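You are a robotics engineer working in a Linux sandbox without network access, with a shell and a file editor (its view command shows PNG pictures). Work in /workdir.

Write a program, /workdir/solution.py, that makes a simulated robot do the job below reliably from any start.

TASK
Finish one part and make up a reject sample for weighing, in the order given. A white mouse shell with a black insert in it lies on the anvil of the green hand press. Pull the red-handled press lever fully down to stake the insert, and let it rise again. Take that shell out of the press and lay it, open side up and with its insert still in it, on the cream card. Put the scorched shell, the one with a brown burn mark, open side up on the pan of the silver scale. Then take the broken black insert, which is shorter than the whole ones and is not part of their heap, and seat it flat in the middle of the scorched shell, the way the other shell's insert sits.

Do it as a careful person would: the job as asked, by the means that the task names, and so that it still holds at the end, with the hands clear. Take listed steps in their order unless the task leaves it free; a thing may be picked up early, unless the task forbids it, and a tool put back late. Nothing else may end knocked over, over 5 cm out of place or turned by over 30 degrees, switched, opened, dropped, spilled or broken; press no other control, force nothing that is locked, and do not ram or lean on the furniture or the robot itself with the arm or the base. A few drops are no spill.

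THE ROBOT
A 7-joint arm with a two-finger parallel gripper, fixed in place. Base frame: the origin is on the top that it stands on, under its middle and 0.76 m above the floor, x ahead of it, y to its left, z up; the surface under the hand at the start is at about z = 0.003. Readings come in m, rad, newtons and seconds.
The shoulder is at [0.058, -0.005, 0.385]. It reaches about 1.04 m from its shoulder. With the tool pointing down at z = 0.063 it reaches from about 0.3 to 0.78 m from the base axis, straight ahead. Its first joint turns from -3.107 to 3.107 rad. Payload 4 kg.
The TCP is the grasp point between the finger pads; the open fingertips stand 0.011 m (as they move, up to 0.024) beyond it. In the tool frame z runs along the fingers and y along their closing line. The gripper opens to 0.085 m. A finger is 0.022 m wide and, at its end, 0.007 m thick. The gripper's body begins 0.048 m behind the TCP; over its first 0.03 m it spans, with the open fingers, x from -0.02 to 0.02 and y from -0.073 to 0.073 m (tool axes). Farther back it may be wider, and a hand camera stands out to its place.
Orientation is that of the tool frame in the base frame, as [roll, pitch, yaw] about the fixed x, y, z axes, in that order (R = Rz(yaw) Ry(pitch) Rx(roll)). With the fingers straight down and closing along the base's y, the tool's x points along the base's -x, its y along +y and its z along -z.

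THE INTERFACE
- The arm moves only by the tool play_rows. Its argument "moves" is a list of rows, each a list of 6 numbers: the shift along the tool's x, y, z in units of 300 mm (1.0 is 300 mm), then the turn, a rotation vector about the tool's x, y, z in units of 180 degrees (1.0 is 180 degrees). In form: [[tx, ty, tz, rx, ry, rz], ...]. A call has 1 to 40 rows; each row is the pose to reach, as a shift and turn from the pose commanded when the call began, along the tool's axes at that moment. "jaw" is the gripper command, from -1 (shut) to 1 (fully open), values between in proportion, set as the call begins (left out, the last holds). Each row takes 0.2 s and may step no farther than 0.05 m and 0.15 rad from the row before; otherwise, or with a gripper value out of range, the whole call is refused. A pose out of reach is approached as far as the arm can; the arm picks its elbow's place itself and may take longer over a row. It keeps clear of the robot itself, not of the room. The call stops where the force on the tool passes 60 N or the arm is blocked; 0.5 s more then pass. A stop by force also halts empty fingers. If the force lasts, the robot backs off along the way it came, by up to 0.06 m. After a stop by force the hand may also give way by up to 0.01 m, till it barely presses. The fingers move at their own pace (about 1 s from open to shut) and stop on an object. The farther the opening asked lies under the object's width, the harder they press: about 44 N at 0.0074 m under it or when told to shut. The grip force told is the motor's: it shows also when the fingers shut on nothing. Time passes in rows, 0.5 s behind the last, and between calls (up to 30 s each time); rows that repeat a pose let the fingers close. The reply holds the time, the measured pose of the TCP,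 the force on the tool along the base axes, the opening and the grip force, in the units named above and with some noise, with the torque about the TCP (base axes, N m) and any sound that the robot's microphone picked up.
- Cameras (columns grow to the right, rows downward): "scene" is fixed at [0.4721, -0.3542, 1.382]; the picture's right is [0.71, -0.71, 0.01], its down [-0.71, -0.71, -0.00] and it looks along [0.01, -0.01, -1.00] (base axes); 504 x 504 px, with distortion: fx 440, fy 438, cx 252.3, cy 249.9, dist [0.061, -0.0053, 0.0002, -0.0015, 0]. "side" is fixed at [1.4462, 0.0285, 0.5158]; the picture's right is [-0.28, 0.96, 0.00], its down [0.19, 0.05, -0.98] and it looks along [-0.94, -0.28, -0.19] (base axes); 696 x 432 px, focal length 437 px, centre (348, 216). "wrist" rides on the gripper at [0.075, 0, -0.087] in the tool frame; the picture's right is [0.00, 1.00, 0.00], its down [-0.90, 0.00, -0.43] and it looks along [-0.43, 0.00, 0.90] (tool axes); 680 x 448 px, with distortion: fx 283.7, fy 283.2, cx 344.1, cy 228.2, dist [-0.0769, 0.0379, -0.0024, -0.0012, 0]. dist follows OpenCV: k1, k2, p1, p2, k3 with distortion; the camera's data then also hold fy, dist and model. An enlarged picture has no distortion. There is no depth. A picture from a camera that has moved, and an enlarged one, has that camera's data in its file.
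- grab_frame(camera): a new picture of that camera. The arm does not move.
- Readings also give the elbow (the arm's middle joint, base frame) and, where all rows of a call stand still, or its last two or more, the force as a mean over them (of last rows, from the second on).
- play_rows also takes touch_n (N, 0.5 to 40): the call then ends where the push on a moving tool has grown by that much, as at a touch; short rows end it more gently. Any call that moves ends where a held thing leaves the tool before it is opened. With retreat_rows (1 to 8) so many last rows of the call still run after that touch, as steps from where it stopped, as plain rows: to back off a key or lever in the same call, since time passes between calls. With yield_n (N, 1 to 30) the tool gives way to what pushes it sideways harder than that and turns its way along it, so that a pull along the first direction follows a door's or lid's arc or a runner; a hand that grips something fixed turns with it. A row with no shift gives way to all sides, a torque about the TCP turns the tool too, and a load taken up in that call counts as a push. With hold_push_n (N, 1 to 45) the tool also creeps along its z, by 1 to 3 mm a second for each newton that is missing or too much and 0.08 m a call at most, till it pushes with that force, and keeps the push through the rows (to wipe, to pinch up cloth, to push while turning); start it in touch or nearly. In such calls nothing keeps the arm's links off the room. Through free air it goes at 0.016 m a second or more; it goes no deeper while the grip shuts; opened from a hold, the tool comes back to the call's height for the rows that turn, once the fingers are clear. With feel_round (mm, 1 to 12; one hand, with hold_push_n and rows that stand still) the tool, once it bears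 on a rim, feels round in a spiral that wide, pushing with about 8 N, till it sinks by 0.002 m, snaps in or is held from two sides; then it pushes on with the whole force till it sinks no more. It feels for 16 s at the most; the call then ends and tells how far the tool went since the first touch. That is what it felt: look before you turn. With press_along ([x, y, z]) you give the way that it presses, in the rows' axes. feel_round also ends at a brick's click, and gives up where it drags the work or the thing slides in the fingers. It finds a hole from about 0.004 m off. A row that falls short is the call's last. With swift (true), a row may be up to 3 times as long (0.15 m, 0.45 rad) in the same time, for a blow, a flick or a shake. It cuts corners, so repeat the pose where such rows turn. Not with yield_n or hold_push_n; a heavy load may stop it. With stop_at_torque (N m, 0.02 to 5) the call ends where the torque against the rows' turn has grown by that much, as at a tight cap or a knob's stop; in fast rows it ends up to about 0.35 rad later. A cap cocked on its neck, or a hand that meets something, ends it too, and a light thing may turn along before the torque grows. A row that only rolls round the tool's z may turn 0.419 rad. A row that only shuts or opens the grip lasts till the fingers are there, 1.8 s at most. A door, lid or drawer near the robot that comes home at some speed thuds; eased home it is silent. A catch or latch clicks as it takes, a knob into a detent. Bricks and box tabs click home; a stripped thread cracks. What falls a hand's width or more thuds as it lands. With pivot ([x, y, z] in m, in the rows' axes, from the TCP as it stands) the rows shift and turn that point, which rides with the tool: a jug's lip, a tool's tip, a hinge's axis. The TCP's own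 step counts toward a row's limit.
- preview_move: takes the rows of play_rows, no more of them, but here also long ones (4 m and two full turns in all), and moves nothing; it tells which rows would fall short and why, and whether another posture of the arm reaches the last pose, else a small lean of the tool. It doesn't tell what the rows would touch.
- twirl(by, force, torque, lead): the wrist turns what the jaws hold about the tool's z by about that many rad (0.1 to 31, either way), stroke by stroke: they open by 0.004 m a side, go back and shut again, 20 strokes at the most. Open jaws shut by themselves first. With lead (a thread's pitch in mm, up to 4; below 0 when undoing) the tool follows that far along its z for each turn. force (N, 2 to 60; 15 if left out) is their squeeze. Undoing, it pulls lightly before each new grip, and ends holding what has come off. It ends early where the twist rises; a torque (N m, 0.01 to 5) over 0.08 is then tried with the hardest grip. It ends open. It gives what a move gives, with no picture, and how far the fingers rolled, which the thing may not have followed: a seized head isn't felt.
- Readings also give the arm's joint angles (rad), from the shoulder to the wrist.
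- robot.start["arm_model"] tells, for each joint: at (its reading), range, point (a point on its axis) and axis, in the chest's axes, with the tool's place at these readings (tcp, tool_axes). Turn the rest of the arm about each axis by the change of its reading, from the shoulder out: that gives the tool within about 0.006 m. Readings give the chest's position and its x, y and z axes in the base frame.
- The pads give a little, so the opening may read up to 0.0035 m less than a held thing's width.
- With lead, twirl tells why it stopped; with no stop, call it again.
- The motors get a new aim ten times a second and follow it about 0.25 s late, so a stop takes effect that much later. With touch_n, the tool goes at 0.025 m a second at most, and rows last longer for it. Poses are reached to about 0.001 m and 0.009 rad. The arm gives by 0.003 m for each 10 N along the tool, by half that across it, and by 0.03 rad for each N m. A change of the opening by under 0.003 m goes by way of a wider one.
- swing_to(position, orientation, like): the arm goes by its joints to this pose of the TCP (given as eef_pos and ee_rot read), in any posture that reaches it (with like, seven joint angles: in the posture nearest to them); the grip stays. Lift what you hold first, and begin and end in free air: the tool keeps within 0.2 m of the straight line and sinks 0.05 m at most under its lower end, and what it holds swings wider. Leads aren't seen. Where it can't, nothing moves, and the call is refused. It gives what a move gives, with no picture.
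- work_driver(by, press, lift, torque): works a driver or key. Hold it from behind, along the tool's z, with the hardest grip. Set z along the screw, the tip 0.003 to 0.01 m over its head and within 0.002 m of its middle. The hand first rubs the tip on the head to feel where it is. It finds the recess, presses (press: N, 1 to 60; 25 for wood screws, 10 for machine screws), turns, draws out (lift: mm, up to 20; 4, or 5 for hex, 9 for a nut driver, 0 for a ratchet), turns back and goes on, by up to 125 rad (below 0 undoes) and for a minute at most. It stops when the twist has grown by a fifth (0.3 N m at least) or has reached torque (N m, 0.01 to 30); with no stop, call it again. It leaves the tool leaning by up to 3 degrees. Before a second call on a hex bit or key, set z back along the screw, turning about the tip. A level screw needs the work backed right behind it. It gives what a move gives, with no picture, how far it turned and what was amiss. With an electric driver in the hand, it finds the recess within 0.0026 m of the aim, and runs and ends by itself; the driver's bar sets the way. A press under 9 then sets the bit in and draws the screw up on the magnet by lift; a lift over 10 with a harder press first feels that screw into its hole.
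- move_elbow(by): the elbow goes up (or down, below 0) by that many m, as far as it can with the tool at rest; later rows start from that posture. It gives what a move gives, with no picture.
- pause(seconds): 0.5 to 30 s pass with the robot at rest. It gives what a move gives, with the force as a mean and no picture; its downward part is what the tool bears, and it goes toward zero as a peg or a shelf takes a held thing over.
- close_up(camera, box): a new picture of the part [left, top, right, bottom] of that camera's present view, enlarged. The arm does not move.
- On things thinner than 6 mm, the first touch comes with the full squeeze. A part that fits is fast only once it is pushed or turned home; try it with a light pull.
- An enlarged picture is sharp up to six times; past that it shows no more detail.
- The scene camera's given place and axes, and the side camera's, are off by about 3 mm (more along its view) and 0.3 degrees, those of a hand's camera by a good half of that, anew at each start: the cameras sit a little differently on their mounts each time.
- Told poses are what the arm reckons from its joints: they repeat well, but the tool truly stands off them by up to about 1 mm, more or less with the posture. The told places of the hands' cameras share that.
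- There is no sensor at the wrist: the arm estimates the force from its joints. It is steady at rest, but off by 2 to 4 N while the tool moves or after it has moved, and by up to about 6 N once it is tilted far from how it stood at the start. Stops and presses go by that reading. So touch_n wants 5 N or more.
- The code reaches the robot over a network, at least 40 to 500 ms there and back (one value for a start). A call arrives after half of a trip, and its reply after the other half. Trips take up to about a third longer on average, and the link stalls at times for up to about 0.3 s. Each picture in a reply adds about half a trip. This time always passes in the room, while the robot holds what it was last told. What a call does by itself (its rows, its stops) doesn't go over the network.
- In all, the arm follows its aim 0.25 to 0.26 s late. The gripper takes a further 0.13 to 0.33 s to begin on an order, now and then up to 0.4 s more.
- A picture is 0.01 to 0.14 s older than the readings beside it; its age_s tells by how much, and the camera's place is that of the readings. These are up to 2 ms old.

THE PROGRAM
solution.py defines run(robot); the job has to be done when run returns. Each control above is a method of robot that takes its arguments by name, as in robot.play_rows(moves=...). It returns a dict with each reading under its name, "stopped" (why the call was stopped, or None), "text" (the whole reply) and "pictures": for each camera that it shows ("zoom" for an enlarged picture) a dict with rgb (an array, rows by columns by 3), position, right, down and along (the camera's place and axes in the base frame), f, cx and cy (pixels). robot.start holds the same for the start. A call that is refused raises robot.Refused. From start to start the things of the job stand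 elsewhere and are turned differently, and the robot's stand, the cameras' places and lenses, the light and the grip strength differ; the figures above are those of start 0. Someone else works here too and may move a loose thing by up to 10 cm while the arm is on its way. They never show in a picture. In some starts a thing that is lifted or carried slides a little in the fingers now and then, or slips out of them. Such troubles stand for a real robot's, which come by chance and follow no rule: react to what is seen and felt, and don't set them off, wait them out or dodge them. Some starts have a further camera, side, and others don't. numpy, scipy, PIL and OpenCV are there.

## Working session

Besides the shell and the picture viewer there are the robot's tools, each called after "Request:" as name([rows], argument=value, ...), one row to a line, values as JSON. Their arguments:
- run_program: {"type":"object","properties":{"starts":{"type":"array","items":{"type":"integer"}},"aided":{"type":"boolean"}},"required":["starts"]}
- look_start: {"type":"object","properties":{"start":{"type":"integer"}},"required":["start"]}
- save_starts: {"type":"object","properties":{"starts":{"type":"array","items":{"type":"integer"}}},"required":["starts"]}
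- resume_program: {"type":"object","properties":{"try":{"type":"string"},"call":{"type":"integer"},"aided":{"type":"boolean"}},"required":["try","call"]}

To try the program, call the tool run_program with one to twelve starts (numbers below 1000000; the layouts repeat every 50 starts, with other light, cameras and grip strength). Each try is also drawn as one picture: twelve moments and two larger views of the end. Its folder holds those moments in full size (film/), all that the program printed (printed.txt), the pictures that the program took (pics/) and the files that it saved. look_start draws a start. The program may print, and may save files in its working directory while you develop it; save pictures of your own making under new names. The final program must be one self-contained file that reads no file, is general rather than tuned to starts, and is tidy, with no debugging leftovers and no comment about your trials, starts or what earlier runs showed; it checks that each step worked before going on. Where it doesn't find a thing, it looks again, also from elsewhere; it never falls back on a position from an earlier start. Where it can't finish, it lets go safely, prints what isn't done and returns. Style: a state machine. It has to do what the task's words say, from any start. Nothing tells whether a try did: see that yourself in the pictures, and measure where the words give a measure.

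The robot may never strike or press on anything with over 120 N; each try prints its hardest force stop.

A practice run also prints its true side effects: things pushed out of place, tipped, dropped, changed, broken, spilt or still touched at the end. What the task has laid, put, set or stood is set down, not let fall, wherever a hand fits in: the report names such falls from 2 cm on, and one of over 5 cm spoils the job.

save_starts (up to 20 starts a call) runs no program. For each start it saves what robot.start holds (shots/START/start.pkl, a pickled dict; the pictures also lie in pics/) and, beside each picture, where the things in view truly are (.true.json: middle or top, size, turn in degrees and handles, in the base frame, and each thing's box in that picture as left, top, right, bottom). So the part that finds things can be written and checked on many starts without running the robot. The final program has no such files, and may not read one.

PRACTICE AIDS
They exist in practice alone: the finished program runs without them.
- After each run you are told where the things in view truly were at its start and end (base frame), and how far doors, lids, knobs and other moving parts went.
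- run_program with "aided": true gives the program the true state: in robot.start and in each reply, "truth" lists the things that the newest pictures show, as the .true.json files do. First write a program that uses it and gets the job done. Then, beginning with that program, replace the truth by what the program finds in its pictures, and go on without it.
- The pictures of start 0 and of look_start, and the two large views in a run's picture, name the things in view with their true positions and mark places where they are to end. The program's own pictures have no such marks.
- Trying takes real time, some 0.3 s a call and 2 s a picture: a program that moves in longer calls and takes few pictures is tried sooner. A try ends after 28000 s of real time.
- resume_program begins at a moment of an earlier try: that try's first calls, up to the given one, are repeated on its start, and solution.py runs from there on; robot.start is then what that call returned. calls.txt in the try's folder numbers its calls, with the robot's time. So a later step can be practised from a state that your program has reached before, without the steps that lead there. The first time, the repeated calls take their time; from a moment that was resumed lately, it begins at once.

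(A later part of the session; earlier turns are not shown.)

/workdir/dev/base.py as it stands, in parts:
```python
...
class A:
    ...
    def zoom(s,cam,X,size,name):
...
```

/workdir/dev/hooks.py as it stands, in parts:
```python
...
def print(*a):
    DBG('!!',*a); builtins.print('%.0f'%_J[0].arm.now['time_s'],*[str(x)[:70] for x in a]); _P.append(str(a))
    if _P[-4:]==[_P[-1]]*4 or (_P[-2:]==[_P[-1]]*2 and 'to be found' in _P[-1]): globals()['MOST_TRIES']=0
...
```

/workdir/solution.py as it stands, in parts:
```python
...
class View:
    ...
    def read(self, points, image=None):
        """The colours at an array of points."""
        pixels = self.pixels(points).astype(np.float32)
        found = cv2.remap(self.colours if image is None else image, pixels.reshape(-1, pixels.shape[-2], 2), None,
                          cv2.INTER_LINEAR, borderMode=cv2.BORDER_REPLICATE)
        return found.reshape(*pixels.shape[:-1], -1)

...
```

Request:
run_program(starts=[40,41,42,43,44,45,46,47,48,49], aided=false)

```text
start 40: the program ran to its end; ended at 367 s after 203 calls; force stops 0; side effects: none; picture: runs/044_start40/film.png
truly, at the start (base frame, m): press lever middle [0.571, -0.59, 0.364], turned to -0.0 degrees (shut 0.0, open 110.0); mouse shell middle [0.501, -0.559, 0.129], turned -49.0 degrees; batch card middle [0.331, -0.394, 0.003], turned -48.0 degrees; scorched mouse shell middle [0.549, 0.004, 0.014], turned 139.0 degrees; bench scale pan top [0.458, -0.263, 0.021], turned -45.0 degrees; broken button insert middle [0.5, 0.111, 0.002], turned -136.0 degrees; mouse shell seat top [0.549, 0.004, 0.002], turned 139.0 degrees
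truly, at the end (base frame, m): press lever middle [0.571, -0.59, 0.364], turned to -0.0 degrees (shut 0.0, open 110.0); mouse shell middle [0.332, -0.395, 0.018], turned -48.0 degrees; batch card middle [0.331, -0.394, 0.003], turned -48.0 degrees; scorched mouse shell middle [0.456, -0.264, 0.035], turned 135.0 degrees; bench scale pan top [0.458, -0.263, 0.021], turned -45.0 degrees; broken button insert middle [0.461, -0.268, 0.025], turned 136.0 degrees; mouse shell seat top [0.456, -0.264, 0.023], turned 135.0 degrees; button insert middle [0.309, -0.201, 0.03], turned -126.0 degrees; button insert middle [0.304, -0.188, 0.034], turned -145.0 degrees; button insert middle [0.293, -0.208, 0.024], turned 72.0 degrees; button insert middle [0.313, -0.188, 0.023], turned -120.0 degrees; button insert middle [0.228, -0.264, 0.026], turned -131.0 degrees; button insert middle [0.284, -0.22, 0.014], turned -127.0 degrees; button insert middle [0.233, -0.263, 0.022], turned 105.0 degrees; button insert middle [0.318, -0.182, 0.02], turned -11.0 degrees; button insert middle [0.321, -0.199, 0.015], turned -115.0 degrees
truly, parts that move: press lever turns from 0 (shut) to 110 (open) degrees: -0 at the start, -0 to 105.3 on the way, -0 at the end; press ram slides from 0 (shut) to 31 (open) mm: 0 at the start, 0 to 29.3 on the way, 0 at the end; bench scale tare button slides from 0 (shut) to 2 (open) mm: -0 at the start, -0 to -0 on the way, -0 at the end
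seat_insert: it slipped out of the fingers
Done.

start 41: the program ran to its end; ended at 293 s after 156 calls; force stops 0; side effects: none; picture: runs/044_start41/film.png
truly, at the start (base frame, m): press lever middle [0.606, -0.626, 0.364], turned to -0.0 degrees (shut 0.0, open 110.0); mouse shell middle [0.536, -0.595, 0.129], turned -49.0 degrees; batch card middle [0.354, -0.453, 0.003], turned -45.0 degrees; scorched mouse shell middle [0.569, -0.129, 0.014], turned -50.0 degrees; bench scale pan top [0.494, -0.298, 0.021], turned -45.0 degrees; broken button insert middle [0.581, -0.018, 0.002], turned -109.0 degrees; mouse shell seat top [0.569, -0.129, 0.002], turned -50.0 degrees
truly, at the end (base frame, m): press lever middle [0.606, -0.626, 0.364], turned to -0.0 degrees (shut 0.0, open 110.0); mouse shell middle [0.354, -0.453, 0.018], turned -45.0 degrees; batch card middle [0.354, -0.453, 0.003], turned -45.0 degrees; scorched mouse shell middle [0.492, -0.3, 0.035], turned -46.0 degrees; bench scale pan top [0.494, -0.298, 0.021], turned -45.0 degrees; broken button insert middle [0.487, -0.295, 0.025], turned -45.0 degrees; mouse shell seat top [0.492, -0.3, 0.023], turned -46.0 degrees; button insert middle [0.345, -0.236, 0.03], turned -126.0 degrees; button insert middle [0.34, -0.224, 0.034], turned -145.0 degrees; button insert middle [0.329, -0.243, 0.024], turned 72.0 degrees; button insert middle [0.263, -0.3, 0.026], turned -131.0 degrees; button insert middle [0.349, -0.224, 0.023], turned -121.0 degrees; button insert middle [0.269, -0.299, 0.022], turned 105.0 degrees; button insert middle [0.32, -0.256, 0.014], turned -127.0 degrees; button insert middle [0.357, -0.235, 0.015], turned -115.0 degrees; button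 insert middle [0.354, -0.217, 0.02], turned -11.0 degrees
truly, parts that move: press lever turns from 0 (shut) to 110 (open) degrees: -0 at the start, -0 to 105.1 on the way, -0 at the end; press ram slides from 0 (shut) to 31 (open) mm: 0 at the start, 0 to 29.2 on the way, 0 at the end; bench scale tare button slides from 0 (shut) to 2 (open) mm: -0 at the start, -0 to -0 on the way, -0 at the end
Done.

start 42: the program ran to its end; ended at 288 s after 172 calls; force stops 0; side effects: none; picture: runs/044_start42/film.png
truly, at the start (base frame, m): press lever middle [0.606, -0.625, 0.364], turned to -0.0 degrees (shut 0.0, open 110.0); mouse shell middle [0.537, -0.595, 0.129], turned -49.0 degrees; batch card middle [0.345, -0.431, 0.003], turned 133.0 degrees; scorched mouse shell middle [0.624, -0.187, 0.014], turned 122.0 degrees; bench scale pan top [0.494, -0.298, 0.021], turned -45.0 degrees; broken button insert middle [0.591, -0.031, 0.002], turned 163.0 degrees; mouse shell seat top [0.624, -0.187, 0.002], turned 122.0 degrees
truly, at the end (base frame, m): press lever middle [0.606, -0.625, 0.364], turned to -0.0 degrees (shut 0.0, open 110.0); mouse shell middle [0.345, -0.43, 0.018], turned -47.0 degrees; batch card middle [0.345, -0.431, 0.003], turned 133.0 degrees; scorched mouse shell middle [0.494, -0.299, 0.035], turned 134.0 degrees; bench scale pan top [0.494, -0.298, 0.021], turned -45.0 degrees; broken button insert middle [0.499, -0.303, 0.025], turned 135.0 degrees; mouse shell seat top [0.494, -0.299, 0.023], turned 134.0 degrees; button insert middle [0.34, -0.224, 0.034], turned -145.0 degrees; button insert middle [0.345, -0.236, 0.03], turned -126.0 degrees; button insert middle [0.329, -0.243, 0.024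], turned 72.0 degrees; button insert middle [0.349, -0.224, 0.023], turned -120.0 degrees; button insert middle [0.263, -0.299, 0.026], turned -131.0 degrees; button insert middle [0.269, -0.299, 0.022], turned 105.0 degrees; button insert middle [0.32, -0.255, 0.014], turned -127.0 degrees; button insert middle [0.354, -0.217, 0.02], turned -11.0 degrees; button insert middle [0.357, -0.234, 0.015], turned -115.0 degrees
truly, parts that move: press lever turns from 0 (shut) to 110 (open) degrees: -0 at the start, -0 to 105.2 on the way, -0 at the end; press ram slides from 0 (shut) to 31 (open) mm: 0 at the start, 0 to 29.3 on the way, 0 at the end; bench scale tare button slides from 0 (shut) to 2 (open) mm: -0 at the start, -0 to -0 on the way, -0 at the end
weigh_shell: the scorched shell has moved
Done.

start 43: the program ran to its end; ended at 308 s after 172 calls; force stops 0; side effects: none; picture: runs/044_start43/film.png
truly, at the start (base frame, m): press lever middle [0.571, -0.59, 0.364], turned to -0.0 degrees (shut 0.0, open 110.0); mouse shell middle [0.501, -0.559, 0.129], turned -49.0 degrees; batch card middle [0.318, -0.417, 0.003], turned -45.0 degrees; scorched mouse shell middle [0.582, -0.078, 0.014], turned -135.0 degrees; bench scale pan top [0.458, -0.263, 0.021], turned -45.0 degrees; broken button insert middle [0.54, 0.048, 0.002], turned 55.0 degrees; mouse shell seat top [0.582, -0.078, 0.002], turned -135.0 degrees
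truly, at the end (base frame, m): press lever middle [0.571, -0.59, 0.364], turned to -0.0 degrees (shut 0.0, open 110.0); mouse shell middle [0.32, -0.416, 0.018], turned -45.0 degrees; batch card middle [0.318, -0.417, 0.003], turned -45.0 degrees; scorched mouse shell middle [0.459, -0.263, 0.035], turned 134.0 degrees; bench scale pan top [0.458, -0.263, 0.021], turned -45.0 degrees; broken button insert middle [0.464, -0.268, 0.025], turned 135.0 degrees; mouse shell seat top [0.459, -0.263, 0.023], turned 134.0 degrees; button insert middle [0.309, -0.201, 0.03], turned -126.0 degrees; button insert middle [0.304, -0.188, 0.034], turned -145.0 degrees; button insert middle [0.293, -0.208, 0.024], turned 72.0 degrees; button insert middle [0.228, -0.264, 0.026], turned -131.0 degrees; button insert middle [0.313, -0.188, 0.023], turned -120.0 degrees; button insert middle [0.233, -0.263, 0.022], turned 105.0 degrees; button insert middle [0.284, -0.22, 0.014], turned -127.0 degrees; press ram middle [0.509, -0.554, 0.274], slid to 0.0 (shut 0.0, open 0.031); bench scale tare button middle [0.424, -0.375, 0.022], slid to -0.0 (shut 0.0, open 0.002)
truly, parts that move: press lever turns from 0 (shut) to 110 (open) degrees: -0 at the start, -0 to 105.2 on the way, -0 at the end; press ram slides from 0 (shut) to 31 (open) mm: 0 at the start, 0 to 29.3 on the way, 0 at the end; bench scale tare button slides from 0 (shut) to 2 (open) mm: -0 at the start, -0 to -0 on the way, -0 at the end
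Done.

start 44: the program ran to its end; ended at 671 s after 404 calls; force stops 0; side effects: none; picture: runs/044_start44/film.png
truly, at the start (base frame, m): press lever middle [0.606, -0.625, 0.364], turned to -0.0 degrees (shut 0.0, open 110.0); mouse shell middle [0.537, -0.595, 0.129], turned -49.0 degrees; batch card middle [0.354, -0.452, 0.003], turned -45.0 degrees; scorched mouse shell middle [0.575, -0.125, 0.014], turned -140.0 degrees; bench scale pan top [0.494, -0.298, 0.021], turned -45.0 degrees; broken button insert middle [0.503, 0.081, 0.002], turned -53.0 degrees; mouse shell seat top [0.575, -0.125, 0.002], turned -140.0 degrees
truly, at the end (base frame, m): press lever middle [0.606, -0.625, 0.364], turned to -0.0 degrees (shut 0.0, open 110.0); mouse shell middle [0.354, -0.453, 0.018], turned -45.0 degrees; batch card middle [0.354, -0.452, 0.003], turned -45.0 degrees; scorched mouse shell middle [0.492, -0.302, 0.035], turned 136.0 degrees; bench scale pan top [0.494, -0.298, 0.021], turned -45.0 degrees; broken button insert middle [0.497, -0.307, 0.025], turned 136.0 degrees; mouse shell seat top [0.492, -0.302, 0.023], turned 136.0 degrees; button insert middle [0.345, -0.236, 0.03], turned -126.0 degrees; button insert middle [0.34, -0.224, 0.034], turned -145.0 degrees; button insert middle [0.329, -0.243, 0.024], turned 72.0 degrees; button insert middle [0.263, -0.299, 0.026], turned -131.0 degrees; button insert middle [0.269, -0.299, 0.022], turned 105.0 degrees; button insert middle [0.349, -0.224, 0.023], turned -120.0 degrees; button insert middle [0.32, -0.255, 0.014], turned -127.0 degrees; button insert middle [0.357, -0.234, 0.015], turned -115.0 degrees; press ram middle [0.544, -0.59, 0.274], slid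 to 0.0 (shut 0.0, open 0.031)
truly, parts that move: press lever turns from 0 (shut) to 110 (open) degrees: -0 at the start, -0 to 105.4 on the way, -0 at the end; press ram slides from 0 (shut) to 31 (open) mm: 0 at the start, 0 to 29.3 on the way, 0 at the end; bench scale tare button slides from 0 (shut) to 2 (open) mm: -0 at the start, -0 to -0 on the way, -0 at the end
the pins do not show
Done.

start 45: the program ran to its end; ended at 267 s after 162 calls; force stops 0; side effects: none; picture: runs/044_start45/film.png
truly, at the start (base frame, m): press lever middle [0.606, -0.625, 0.364], turned to -0.0 degrees (shut 0.0, open 110.0); mouse shell middle [0.537, -0.595, 0.129], turned -49.0 degrees; batch card middle [0.354, -0.452, 0.003], turned -45.0 degrees; scorched mouse shell middle [0.58, -0.155, 0.014], turned 140.0 degrees; bench scale pan top [0.494, -0.298, 0.021], turned -45.0 degrees; broken button insert middle [0.461, -0.084, 0.002], turned -159.0 degrees; mouse shell seat top [0.58, -0.155, 0.002], turned 140.0 degrees
truly, at the end (base frame, m): press lever middle [0.606, -0.625, 0.364], turned to -0.0 degrees (shut 0.0, open 110.0); mouse shell middle [0.354, -0.452, 0.018], turned -45.0 degrees; batch card middle [0.354, -0.452, 0.003], turned -45.0 degrees; scorched mouse shell middle [0.495, -0.299, 0.035], turned 136.0 degrees; bench scale pan top [0.494, -0.298, 0.021], turned -45.0 degrees; broken button insert middle [0.5, -0.303, 0.025], turned 137.0 degrees; mouse shell seat top [0.495, -0.299, 0.023], turned 136.0 degrees; button insert middle [0.345, -0.236, 0.03], turned -126.0 degrees; button insert middle [0.34, -0.224, 0.034], turned -145.0 degrees; button insert middle [0.329, -0.243, 0.024], turned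 72.0 degrees; button insert middle [0.263, -0.299, 0.026], turned -131.0 degrees; button insert middle [0.349, -0.224, 0.023], turned -120.0 degrees; button insert middle [0.269, -0.299, 0.022], turned 105.0 degrees; button insert middle [0.32, -0.255, 0.014], turned -127.0 degrees; button insert middle [0.357, -0.234, 0.015], turned -115.0 degrees; bench scale tare button middle [0.459, -0.411, 0.022], slid to -0.0 (shut 0.0, open 0.002)
truly, parts that move: press lever turns from 0 (shut) to 110 (open) degrees: -0 at the start, -0 to 105.3 on the way, -0 at the end; press ram slides from 0 (shut) to 31 (open) mm: 0 at the start, 0 to 29.3 on the way, 0 at the end; bench scale tare button slides from 0 (shut) to 2 (open) mm: -0 at the start, -0 to -0 on the way, -0 at the end
Done.

start 46: the program ran to its end; ended at 425 s after 247 calls; force stops 0; side effects: none; picture: runs/044_start46/film.png
truly, at the start (base frame, m): press lever middle [0.606, -0.625, 0.364], turned to -0.0 degrees (shut 0.0, open 110.0); mouse shell middle [0.537, -0.595, 0.129], turned -49.0 degrees; batch card middle [0.354, -0.452, 0.003], turned -45.0 degrees; scorched mouse shell middle [0.599, -0.078, 0.014], turned -137.0 degrees; bench scale pan top [0.494, -0.298, 0.021], turned -45.0 degrees; broken button insert middle [0.564, 0.004, 0.002], turned 66.0 degrees; mouse shell seat top [0.599, -0.078, 0.002], turned -137.0 degrees
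truly, at the end (base frame, m): press lever middle [0.607, -0.625, 0.364], turned to -0.0 degrees (shut 0.0, open 110.0); mouse shell middle [0.356, -0.453, 0.018], turned -45.0 degrees; batch card middle [0.354, -0.452, 0.003], turned -45.0 degrees; scorched mouse shell middle [0.495, -0.297, 0.035], turned 135.0 degrees; bench scale pan top [0.494, -0.298, 0.021], turned -45.0 degrees; broken button insert middle [0.5, -0.302, 0.025], turned 134.0 degrees; mouse shell seat top [0.495, -0.297, 0.023], turned 135.0 degrees; button insert middle [0.345, -0.236, 0.03], turned -126.0 degrees; button insert middle [0.34, -0.224, 0.034], turned -145.0 degrees; button insert middle [0.329, -0.243, 0.024], turned 72.0 degrees; button insert middle [0.263, -0.299, 0.026], turned -131.0 degrees; button insert middle [0.349, -0.224, 0.023], turned -120.0 degrees; button insert middle [0.269, -0.299, 0.022], turned 105.0 degrees; button insert middle [0.32, -0.255, 0.014], turned -127.0 degrees; bench scale tare button middle [0.459, -0.411, 0.022], slid to -0.0 (shut 0.0, open 0.002); press ram middle [0.545, -0.59, 0.274], slid to 0.0 (shut 0.0, open 0.031)
truly, parts that move: press lever turns from 0 (shut) to 110 (open) degrees: -0 at the start, -0 to 105.3 on the way, -0 at the end; press ram slides from 0 (shut) to 31 (open) mm: 0 at the start, 0 to 29.3 on the way, 0 at the end; bench scale tare button slides from 0 (shut) to 2 (open) mm: -0 at the start, -0 to -0 on the way, -0 at the end
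lay_part: it slipped out of the fingers
weigh_shell: the scorched shell has moved
seat_insert: it slipped out of the fingers
Done.

start 47: the program ran to its end; ended at 339 s after 206 calls; force stops 0; side effects: none; picture: runs/044_start47/film.png
truly, at the start (base frame, m): press lever middle [0.606, -0.625, 0.364], turned to -0.0 degrees (shut 0.0, open 110.0); mouse shell middle [0.537, -0.595, 0.129], turned -49.0 degrees; batch card middle [0.365, -0.495, 0.003], turned -43.0 degrees; scorched mouse shell middle [0.629, -0.177, 0.014], turned -45.0 degrees; bench scale pan top [0.494, -0.298, 0.021], turned -45.0 degrees; broken button insert middle [0.361, 0.095, 0.002], turned 20.0 degrees; mouse shell seat top [0.629, -0.177, 0.002], turned -45.0 degrees
truly, at the end (base frame, m): press lever middle [0.608, -0.624, 0.364], turned to -0.0 degrees (shut 0.0, open 110.0); mouse shell middle [0.366, -0.493, 0.018], turned -44.0 degrees; batch card middle [0.365, -0.495, 0.003], turned -43.0 degrees; scorched mouse shell middle [0.495, -0.299, 0.035], turned -46.0 degrees; bench scale pan top [0.494, -0.298, 0.021], turned -45.0 degrees; broken button insert middle [0.491, -0.294, 0.025], turned -45.0 degrees; mouse shell seat top [0.495, -0.299, 0.023], turned -46.0 degrees; press ram middle [0.545, -0.59, 0.274], slid to 0.0 (shut 0.0, open 0.031); hand press middle [0.567, -0.554, 0.203], turned -43.0 degrees; button insert middle [0.345, -0.236, 0.03], turned -126.0 degrees; button insert middle [0.34, -0.224, 0.034], turned -145.0 degrees; bench scale tare button middle [0.459, -0.411, 0.022], slid to -0.0 (shut 0.0, open 0.002); button insert middle [0.329, -0.243, 0.024], turned 72.0 degrees; button insert middle [0.263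, -0.299, 0.026], turned -131.0 degrees; button insert middle [0.269, -0.299, 0.022], turned 105.0 degrees; button insert middle [0.349, -0.224, 0.023], turned -120.0 degrees
truly, parts that move: press lever turns from 0 (shut) to 110 (open) degrees: -0 at the start, -0 to 105.1 on the way, -0 at the end; press ram slides from 0 (shut) to 31 (open) mm: 0 at the start, 0 to 29.2 on the way, 0 at the end; bench scale tare button slides from 0 (shut) to 2 (open) mm: -0 at the start, -0 to -0 on the way, -0 at the end; tally counter zeroing knob turns from 0 (shut) to 36000 (open) degrees: 0 at the start, 0 to 0 on the way, 0 at the end; tally counter key slides from 0 (shut) to 7 (open) mm: -0 at the start, -0 to -0 on the way, -0 at the end
seat_insert: the fingers did not get the insert
Done.

start 48: the program ran to its end; ended at 289 s after 170 calls; force stops 0; side effects: none; picture: runs/044_start48/film.png
truly, at the start (base frame, m): press lever middle [0.606, -0.626, 0.364], turned to -0.0 degrees (shut 0.0, open 110.0); mouse shell middle [0.536, -0.595, 0.129], turned -49.0 degrees; batch card middle [0.334, -0.429, 0.003], turned 159.0 degrees; scorched mouse shell middle [0.615, -0.151, 0.014], turned 157.0 degrees; bench scale pan top [0.494, -0.298, 0.021], turned -45.0 degrees; broken button insert middle [0.457, 0.142, 0.002], turned 177.0 degrees; mouse shell seat top [0.615, -0.151, 0.002], turned 157.0 degrees
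truly, at the end (base frame, m): press lever middle [0.606, -0.625, 0.364], turned to -0.0 degrees (shut 0.0, open 110.0); mouse shell middle [0.334, -0.428, 0.018], turned -20.0 degrees; batch card middle [0.334, -0.428, 0.003], turned 159.0 degrees; scorched mouse shell middle [0.494, -0.302, 0.035], turned 133.0 degrees; bench scale pan top [0.494, -0.298, 0.021], turned -45.0 degrees; broken button insert middle [0.498, -0.307, 0.025], turned 134.0 degrees; mouse shell seat top [0.494, -0.302, 0.023], turned 133.0 degrees; button insert middle [0.34, -0.224, 0.034], turned -145.0 degrees; button insert middle [0.345, -0.236, 0.03], turned -126.0 degrees; button insert middle [0.329, -0.243, 0.024], turned 72.0 degrees; button insert middle [0.263, -0.3, 0.026], turned -131.0 degrees; button insert middle [0.349, -0.224, 0.023], turned -121.0 degrees; button insert middle [0.269, -0.299, 0.022], turned 105.0 degrees; button insert middle [0.32, -0.256, 0.014], turned -127.0 degrees; button insert middle [0.354, -0.217, 0.02], turned -11.0 degrees; button insert middle [0.357, -0.235, 0.015], turned -115.0 degrees
truly, parts that move: press lever turns from 0 (shut) to 110 (open) degrees: -0 at the start, -0 to 105.5 on the way, -0 at the end; press ram slides from 0 (shut) to 31 (open) mm: 0 at the start, 0 to 29.3 on the way, 0 at the end; bench scale tare button slides from 0 (shut) to 2 (open) mm: -0 at the start, -0 to -0 on the way, -0 at the end; tally counter zeroing knob turns from 0 (shut) to 36000 (open) degrees: 0 at the start, 0 to 0 on the way, 0 at the end; tally counter key slides from 0 (shut) to 7 (open) mm: -0 at the start, -0 to -0 on the way, -0 at the end
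Done.

start 49: the program ran to its end; ended at 336 s after 196 calls; force stops 0; side effects: none; picture: runs/044_start49/film.png
truly, at the start (base frame, m): press lever middle [0.606, -0.625, 0.364], turned to -0.0 degrees (shut 0.0, open 110.0); mouse shell middle [0.537, -0.595, 0.129], turned -49.0 degrees; batch card middle [0.354, -0.452, 0.003], turned -45.0 degrees; scorched mouse shell middle [0.629, -0.177, 0.014], turned -45.0 degrees; bench scale pan top [0.494, -0.298, 0.021], turned -45.0 degrees; broken button insert middle [0.602, -0.053, 0.002], turned 56.0 degrees; mouse shell seat top [0.629, -0.177, 0.002], turned -45.0 degrees
truly, at the end (base frame, m): press lever middle [0.607, -0.625, 0.364], turned to -0.0 degrees (shut 0.0, open 110.0); mouse shell middle [0.356, -0.453, 0.018], turned -46.0 degrees; batch card middle [0.354, -0.452, 0.003], turned -45.0 degrees; scorched mouse shell middle [0.493, -0.3, 0.035], turned -46.0 degrees; bench scale pan top [0.494, -0.298, 0.021], turned -45.0 degrees; broken button insert middle [0.488, -0.295, 0.025], turned -46.0 degrees; mouse shell seat top [0.493, -0.3, 0.023], turned -46.0 degrees; button insert middle [0.345, -0.236, 0.03], turned -126.0 degrees; button insert middle [0.34, -0.224, 0.034], turned -145.0 degrees; button insert middle [0.329, -0.243, 0.024], turned 72.0 degrees; button insert middle [0.263, -0.299, 0.026], turned -131.0 degrees; button insert middle [0.349, -0.224, 0.023], turned -120.0 degrees; button insert middle [0.269, -0.299, 0.022], turned 105.0 degrees; button insert middle [0.32, -0.255, 0.014], turned -127.0 degrees; press ram middle [0.544, -0.59, 0.274], slid to 0.0 (shut 0.0, open 0.031); button insert middle [0.357, -0.234, 0.015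], turned -115.0 degrees
truly, parts that move: press lever turns from 0 (shut) to 110 (open) degrees: -0 at the start, -0 to 105.4 on the way, -0 at the end; press ram slides from 0 (shut) to 31 (open) mm: 0 at the start, 0 to 29.3 on the way, 0 at the end; bench scale tare button slides from 0 (shut) to 2 (open) mm: -0 at the start, -0 to -0 on the way, -0 at the end
Done.
```

```bash
cd /workdir; cp solution.py dev/solution_final_044.py; ls runs/044_start44/pics | grep png | tr '\n' ' ' | cut -c1-1800; echo; python3 - <<'EOF'
import glob,cv2,numpy as np
tiles=[]
for s in range(40,50):
    z=sorted(glob.glob(f'/workdir/runs/044_start{s}/pics/*zoom.png')); w=sorted(glob.glob(f'/workdir/runs/044_start{s}/pics/*wrist.png'))
    a=cv2.resize(cv2.imread(z[-1]),(230,230)); b=cv2.imread(w[-1]); b=cv2.resize(b[110:340,150:520],(370,230))
    cv2.putText(a,str(s),(3,20),0,0.7,(0,0,255),2); tiles.append(np.hstack([a,b]))
cv2.imwrite('/tmp/a.png',np.vstack([np.hstack(tiles[i:i+2]) for i in range(0,10,2)]))
EOF
```

```text
000_scene.png 000_side.png 000_wrist.png 002_scene.png 008_wrist.png 011_wrist.png 026_wrist.png 029_scene.png 034_wrist.png 036_zoom.png 038_scene.png 042_wrist.png 044_zoom.png 048_zoom.png 053_wrist.png 066_wrist.png 070_wrist.png 072_zoom.png 076_wrist.png 078_zoom.png 080_scene.png 084_wrist.png 086_zoom.png 091_wrist.png 107_wrist.png 109_zoom.png 113_wrist.png 115_zoom.png 120_wrist.png 122_zoom.png 125_zoom.png 127_zoom.png 129_scene.png 131_zoom.png 133_zoom.png 136_zoom.png 138_zoom.png 140_zoom.png 145_wrist.png 147_zoom.png 149_zoom.png 152_scene.png 156_zoom.png 166_wrist.png 170_zoom.png 179_wrist.png 181_zoom.png 184_zoom.png 187_zoom.png 191_wrist.png 193_zoom.png 195_zoom.png 198_scene.png 202_zoom.png 210_wrist.png 214_zoom.png 226_wrist.png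 228_zoom.png 231_zoom.png 235_wrist.png 239_wrist.png 252_wrist.png 254_zoom.png 257_wrist.png 259_zoom.png 264_wrist.png 266_zoom.png 269_zoom.png 271_zoom.png 275_wrist.png 277_zoom.png 280_wrist.png 282_zoom.png 285_zoom.png 287_scene.png 291_wrist.png 305_wrist.png 307_zoom.png 310_zoom.png 312_zoom.png 315_wrist.png 318_zoom.png 321_wrist.png 323_zoom.png 327_wrist.png 338_wrist.png 340_zoom.png 343_wrist.png 345_zoom.png 349_wrist.png 351_zoom.png 354_zoom.png 356_zoom.png 361_wrist.png 363_zoom.png 365_zoom.png 367_scene.png 371_zoom.png 378_wrist.png 382_zoom.png 391_wrist.png 393_zoom.png 396_zoom.png 398_zoom.png 402_wrist.png 404_zoom.png 406_zoom.png 409_scene.png 413_zoom.png 420_wrist.png 424_zoom.png 434_wrist.png 436_zoom.png 439_zoom.png 442_wrist.png 444_wrist.png 446_wrist.png 
```

View /tmp/a.png

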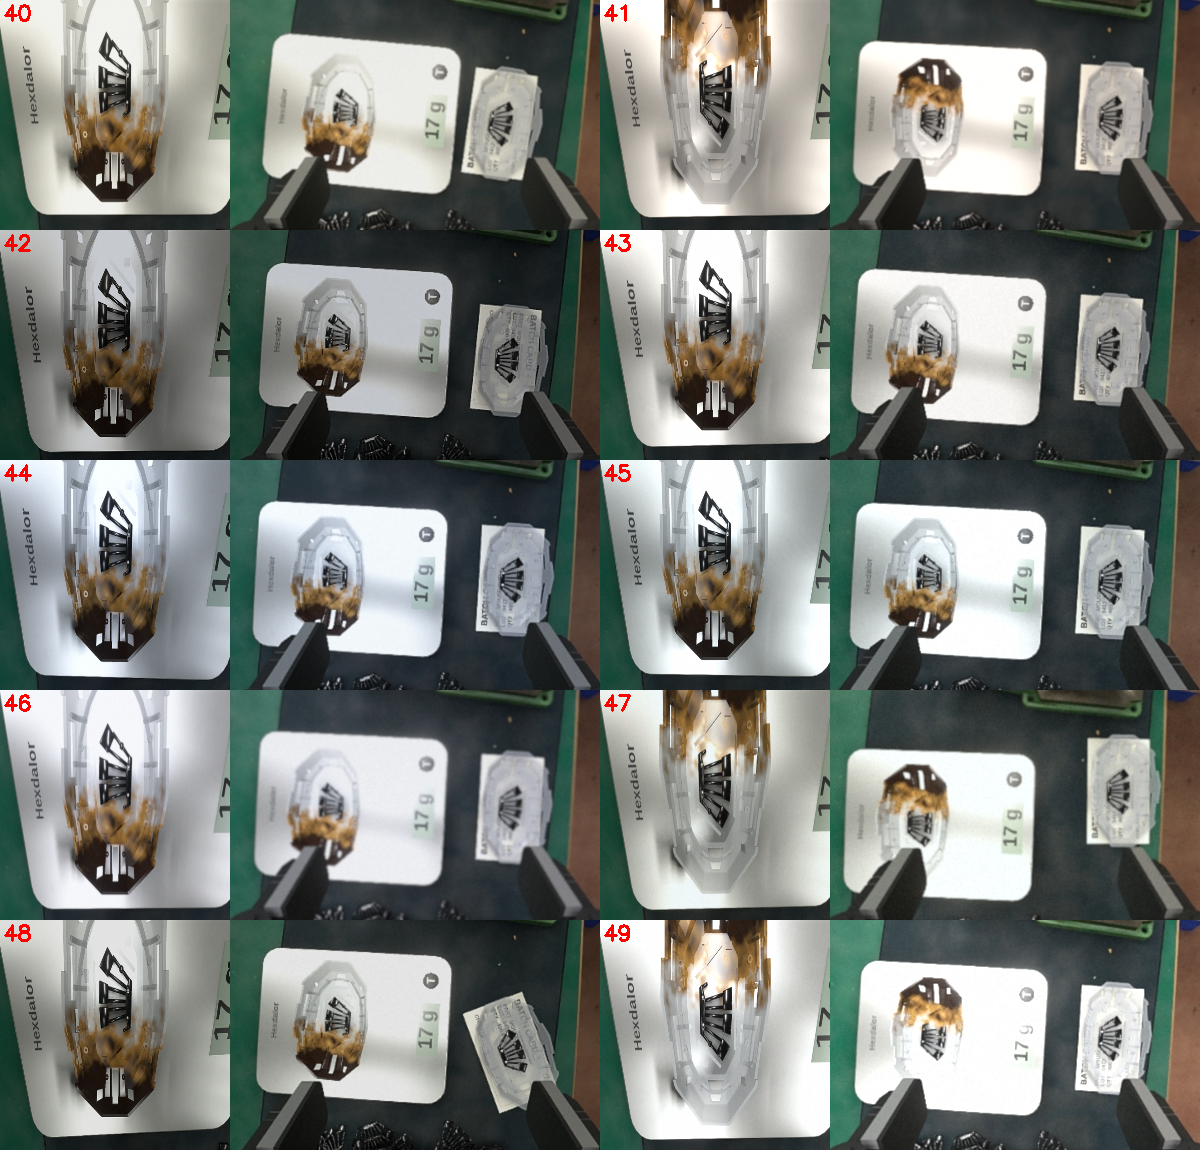

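```bash
cd /workdir && cmp solution.py dev/solution_final_044.py && echo SAME && wc -l solution.py && python3 -c "import ast;ast.parse(open('solution.py').read());print('parses')"; grep -nE "open\(|truth|pickle|imwrite|\.save\(|np\.load" solution.py; for s in 40 41 42 43 44 45 46 47 48 49; do echo "== $s"; cat runs/044_start$s/printed.txt; done; ls runs/044_start44 runs/044_start44/film; ls runs/044_start44/pics | grep png | tr '\n' ' '
```

```text
SAME
1547 solution.py
parses
1306:            if self.in_the_open(insert.p):
1331:    def in_the_open(self, point):
== 40
seat_insert: it slipped out of the fingers
Done.
== 41
Done.
== 42
weigh_shell: the scorched shell has moved
Done.
== 43
Done.
== 44
the pins do not show
Done.
== 45
Done.
== 46
lay_part: it slipped out of the fingers
weigh_shell: the scorched shell has moved
seat_insert: it slipped out of the fingers
Done.
== 47
seat_insert: the fingers did not get the insert
Done.
== 48
Done.
== 49
Done.
runs/044_start44:
calls.txt
film
film.png
pics
printed.txt
solution.py

runs/044_start44/film:
00_0s.png
01_34s.png
02_63s.png
03_101s.png
04_143s.png
05_206s.png
06_244s.png
07_321s.png
08_433s.png
09_536s.png
10_615s.png
11_671s.png
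000_scene.png 000_side.png 000_wrist.png 002_scene.png 008_wrist.png 011_wrist.png 026_wrist.png 029_scene.png 034_wrist.png 036_zoom.png 038_scene.png 042_wrist.png 044_zoom.png 048_zoom.png 053_wrist.png 066_wrist.png 070_wrist.png 072_zoom.png 076_wrist.png 078_zoom.png 080_scene.png 084_wrist.png 086_zoom.png 091_wrist.png 107_wrist.png 109_zoom.png 113_wrist.png 115_zoom.png 120_wrist.png 122_zoom.png 125_zoom.png 127_zoom.png 129_scene.png 131_zoom.png 133_zoom.png 136_zoom.png 138_zoom.png 140_zoom.png 145_wrist.png 147_zoom.png 149_zoom.png 152_scene.png 156_zoom.png 166_wrist.png 170_zoom.png 179_wrist.png 181_zoom.png 184_zoom.png 187_zoom.png 191_wrist.png 193_zoom.png 195_zoom.png 198_scene.png 202_zoom.png 210_wrist.png 214_zoom.png 226_wrist.png 228_zoom.png 231_zoom.png 235_wrist.png 239_wrist.png 252_wrist.png 254_zoom.png 257_wrist.png 259_zoom.png 264_wrist.png 266_zoom.png 269_zoom.png 271_zoom.png 275_wrist.png 277_zoom.png 280_wrist.png 282_zoom.png 285_zoom.png 287_scene.png 291_wrist.png 305_wrist.png 307_zoom.png 310_zoom.png 312_zoom.png 315_wrist.png 318_zoom.png 321_wrist.png 323_zoom.png 327_wrist.png 338_wrist.png 340_zoom.png 343_wrist.png 345_zoom.png 349_wrist.png 351_zoom.png 354_zoom.png 356_zoom.png 361_wrist.png 363_zoom.png 365_zoom.png 367_scene.png 371_zoom.png 378_wrist.png 382_zoom.png 391_wrist.png 393_zoom.png 396_zoom.png 398_zoom.png 402_wrist.png 404_zoom.png 406_zoom.png 409_scene.png 413_zoom.png 420_wrist.png 424_zoom.png 434_wrist.png 436_zoom.png 439_zoom.png 442_wrist.png 444_wrist.png 446_wrist.png 
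```

```bash
cd /workdir && python3 - <<'E'
from PIL import Image, ImageDraw
names="149_zoom 170_zoom 181_zoom 187_zoom 195_zoom 214_zoom 226_wrist 228_zoom 231_zoom 239_wrist 252_wrist 259_zoom 271_zoom 285_zoom 305_wrist 312_zoom 327_wrist 340_zoom 356_zoom 365_zoom 382_zoom 393_zoom 398_zoom 406_zoom 424_zoom 436_zoom 439_zoom 446_wrist".split()
W,H=280,220
M=Image.new('RGB',(W*7,H*4),'white')
for i,n in enumerate(names):
    im=Image.open(f'runs/044_start44/pics/{n}.png').convert('RGB'); im.thumbnail((W,H))
    ImageDraw.Draw(im).text((3,3),n,fill=(255,0,0))
    M.paste(im,((i%7)*W,(i//7)*H))
M.save('/tmp/s44.png')
E
sed -n 140,450p runs/044_start44/calls.txt | cut -c1-110 | grep -v -E "grab_frame|close_up|preview" | head -150
```

```text
140 248.8 s play_rows
141 249.8 s pause
143 255.3 s play_rows
144 257.2 s play_rows
145 259.0 s play_rows
146 260.6 s play_rows
147 262.8 s play_rows
148 264.8 s swing_to
149 265.8 s pause
151 267.0 s pause
153 268.1 s play_rows
154 269.1 s pause
156 272.2 s pause
158 275.7 s swing_to
159 279.2 s swing_to
160 280.3 s pause
162 281.4 s pause
164 286.0 s pause
166 289.0 s pause
168 292.5 s swing_to
169 296.0 s swing_to
170 297.1 s pause
172 298.8 s play_rows
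173 301.7 s play_rows
174 302.4 s play_rows
175 304.4 s play_rows
176 308.3 s play_rows
177 309.4 s pause
179 312.0 s play_rows
180 313.4 s play_rows
181 314.4 s pause
183 316.4 s play_rows
184 318.6 s play_rows
185 320.7 s play_rows
186 322.9 s play_rows
187 324.4 s play_rows
188 326.0 s play_rows
189 327.8 s play_rows
190 330.1 s play_rows
191 331.1 s swing_to
192 332.1 s pause
194 333.3 s pause
196 334.3 s play_rows
197 335.4 s pause
199 346.6 s swing_to
200 347.7 s pause
202 358.7 s swing_to
203 359.9 s play_rows
204 360.9 s pause
206 363.2 s play_rows
207 365.2 s play_rows
208 373.7 s play_rows
209 380.8 s play_rows
210 382.9 s play_rows
211 384.5 s play_rows
212 386.1 s play_rows
213 387.5 s play_rows
214 390.0 s swing_to
215 391.1 s pause
217 392.4 s pause
219 396.1 s swing_to
220 397.2 s pause
222 398.8 s pause
224 403.0 s swing_to
225 406.5 s swing_to
226 407.5 s pause
228 408.7 s pause
230 409.7 s play_rows
231 410.8 s pause
233 413.8 s pause
235 415.9 s swing_to
236 418.0 s swing_to
237 419.0 s pause
239 420.2 s pause
241 424.0 s swing_to
242 425.1 s pause
244 426.2 s pause
246 430.0 s pause
248 432.8 s pause
250 435.9 s swing_to
251 438.6 s swing_to
252 439.7 s pause
254 441.7 s play_rows
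255 444.5 s play_rows
256 445.2 s play_rows
257 447.2 s play_rows
258 451.2 s play_rows
259 453.9 s play_rows
260 455.7 s play_rows
261 457.2 s play_rows
262 459.6 s play_rows
263 463.3 s swing_to
264 466.8 s swing_to
265 467.9 s pause
267 469.0 s pause
269 470.1 s play_rows
270 471.1 s pause
272 474.1 s pause
274 478.4 s swing_to
275 479.5 s pause
277 480.9 s pause
279 484.8 s swing_to
280 485.9 s pause
282 487.6 s pause
284 493.1 s swing_to
285 494.7 s play_rows
286 495.8 s pause
288 498.0 s play_rows
289 499.8 s play_rows
290 500.9 s play_rows
291 503.2 s play_rows
292 505.0 s play_rows
293 506.5 s play_rows
294 508.0 s play_rows
295 510.8 s swing_to
296 511.9 s pause
298 513.2 s pause
300 517.3 s swing_to
301 518.4 s pause
303 520.1 s pause
305 523.1 s swing_to
306 525.5 s swing_to
307 526.5 s pause
309 527.7 s pause
311 528.7 s play_rows
312 529.8 s pause
314 532.8 s pause
316 536.5 s swing_to
317 539.9 s swing_to
318 541.0 s pause
320 542.1 s pause
322 546.3 s pause
324 549.3 s pause
326 553.7 s swing_to
327 557.7 s swing_to
328 558.7 s pause
330 560.4 s play_rows
331 563.3 s play_rows
332 564.0 s play_rows
333 565.8 s play_rows
334 570.5 s play_rows
335 571.5 s pause
337 574.2 s play_rows
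338 575.6 s play_rows
339 576.6 s pause
341 582.1 s play_rows
342 583.8 s play_rows
343 585.4 s play_rows
344 586.7 s play_rows
345 588.9 s play_rows
```

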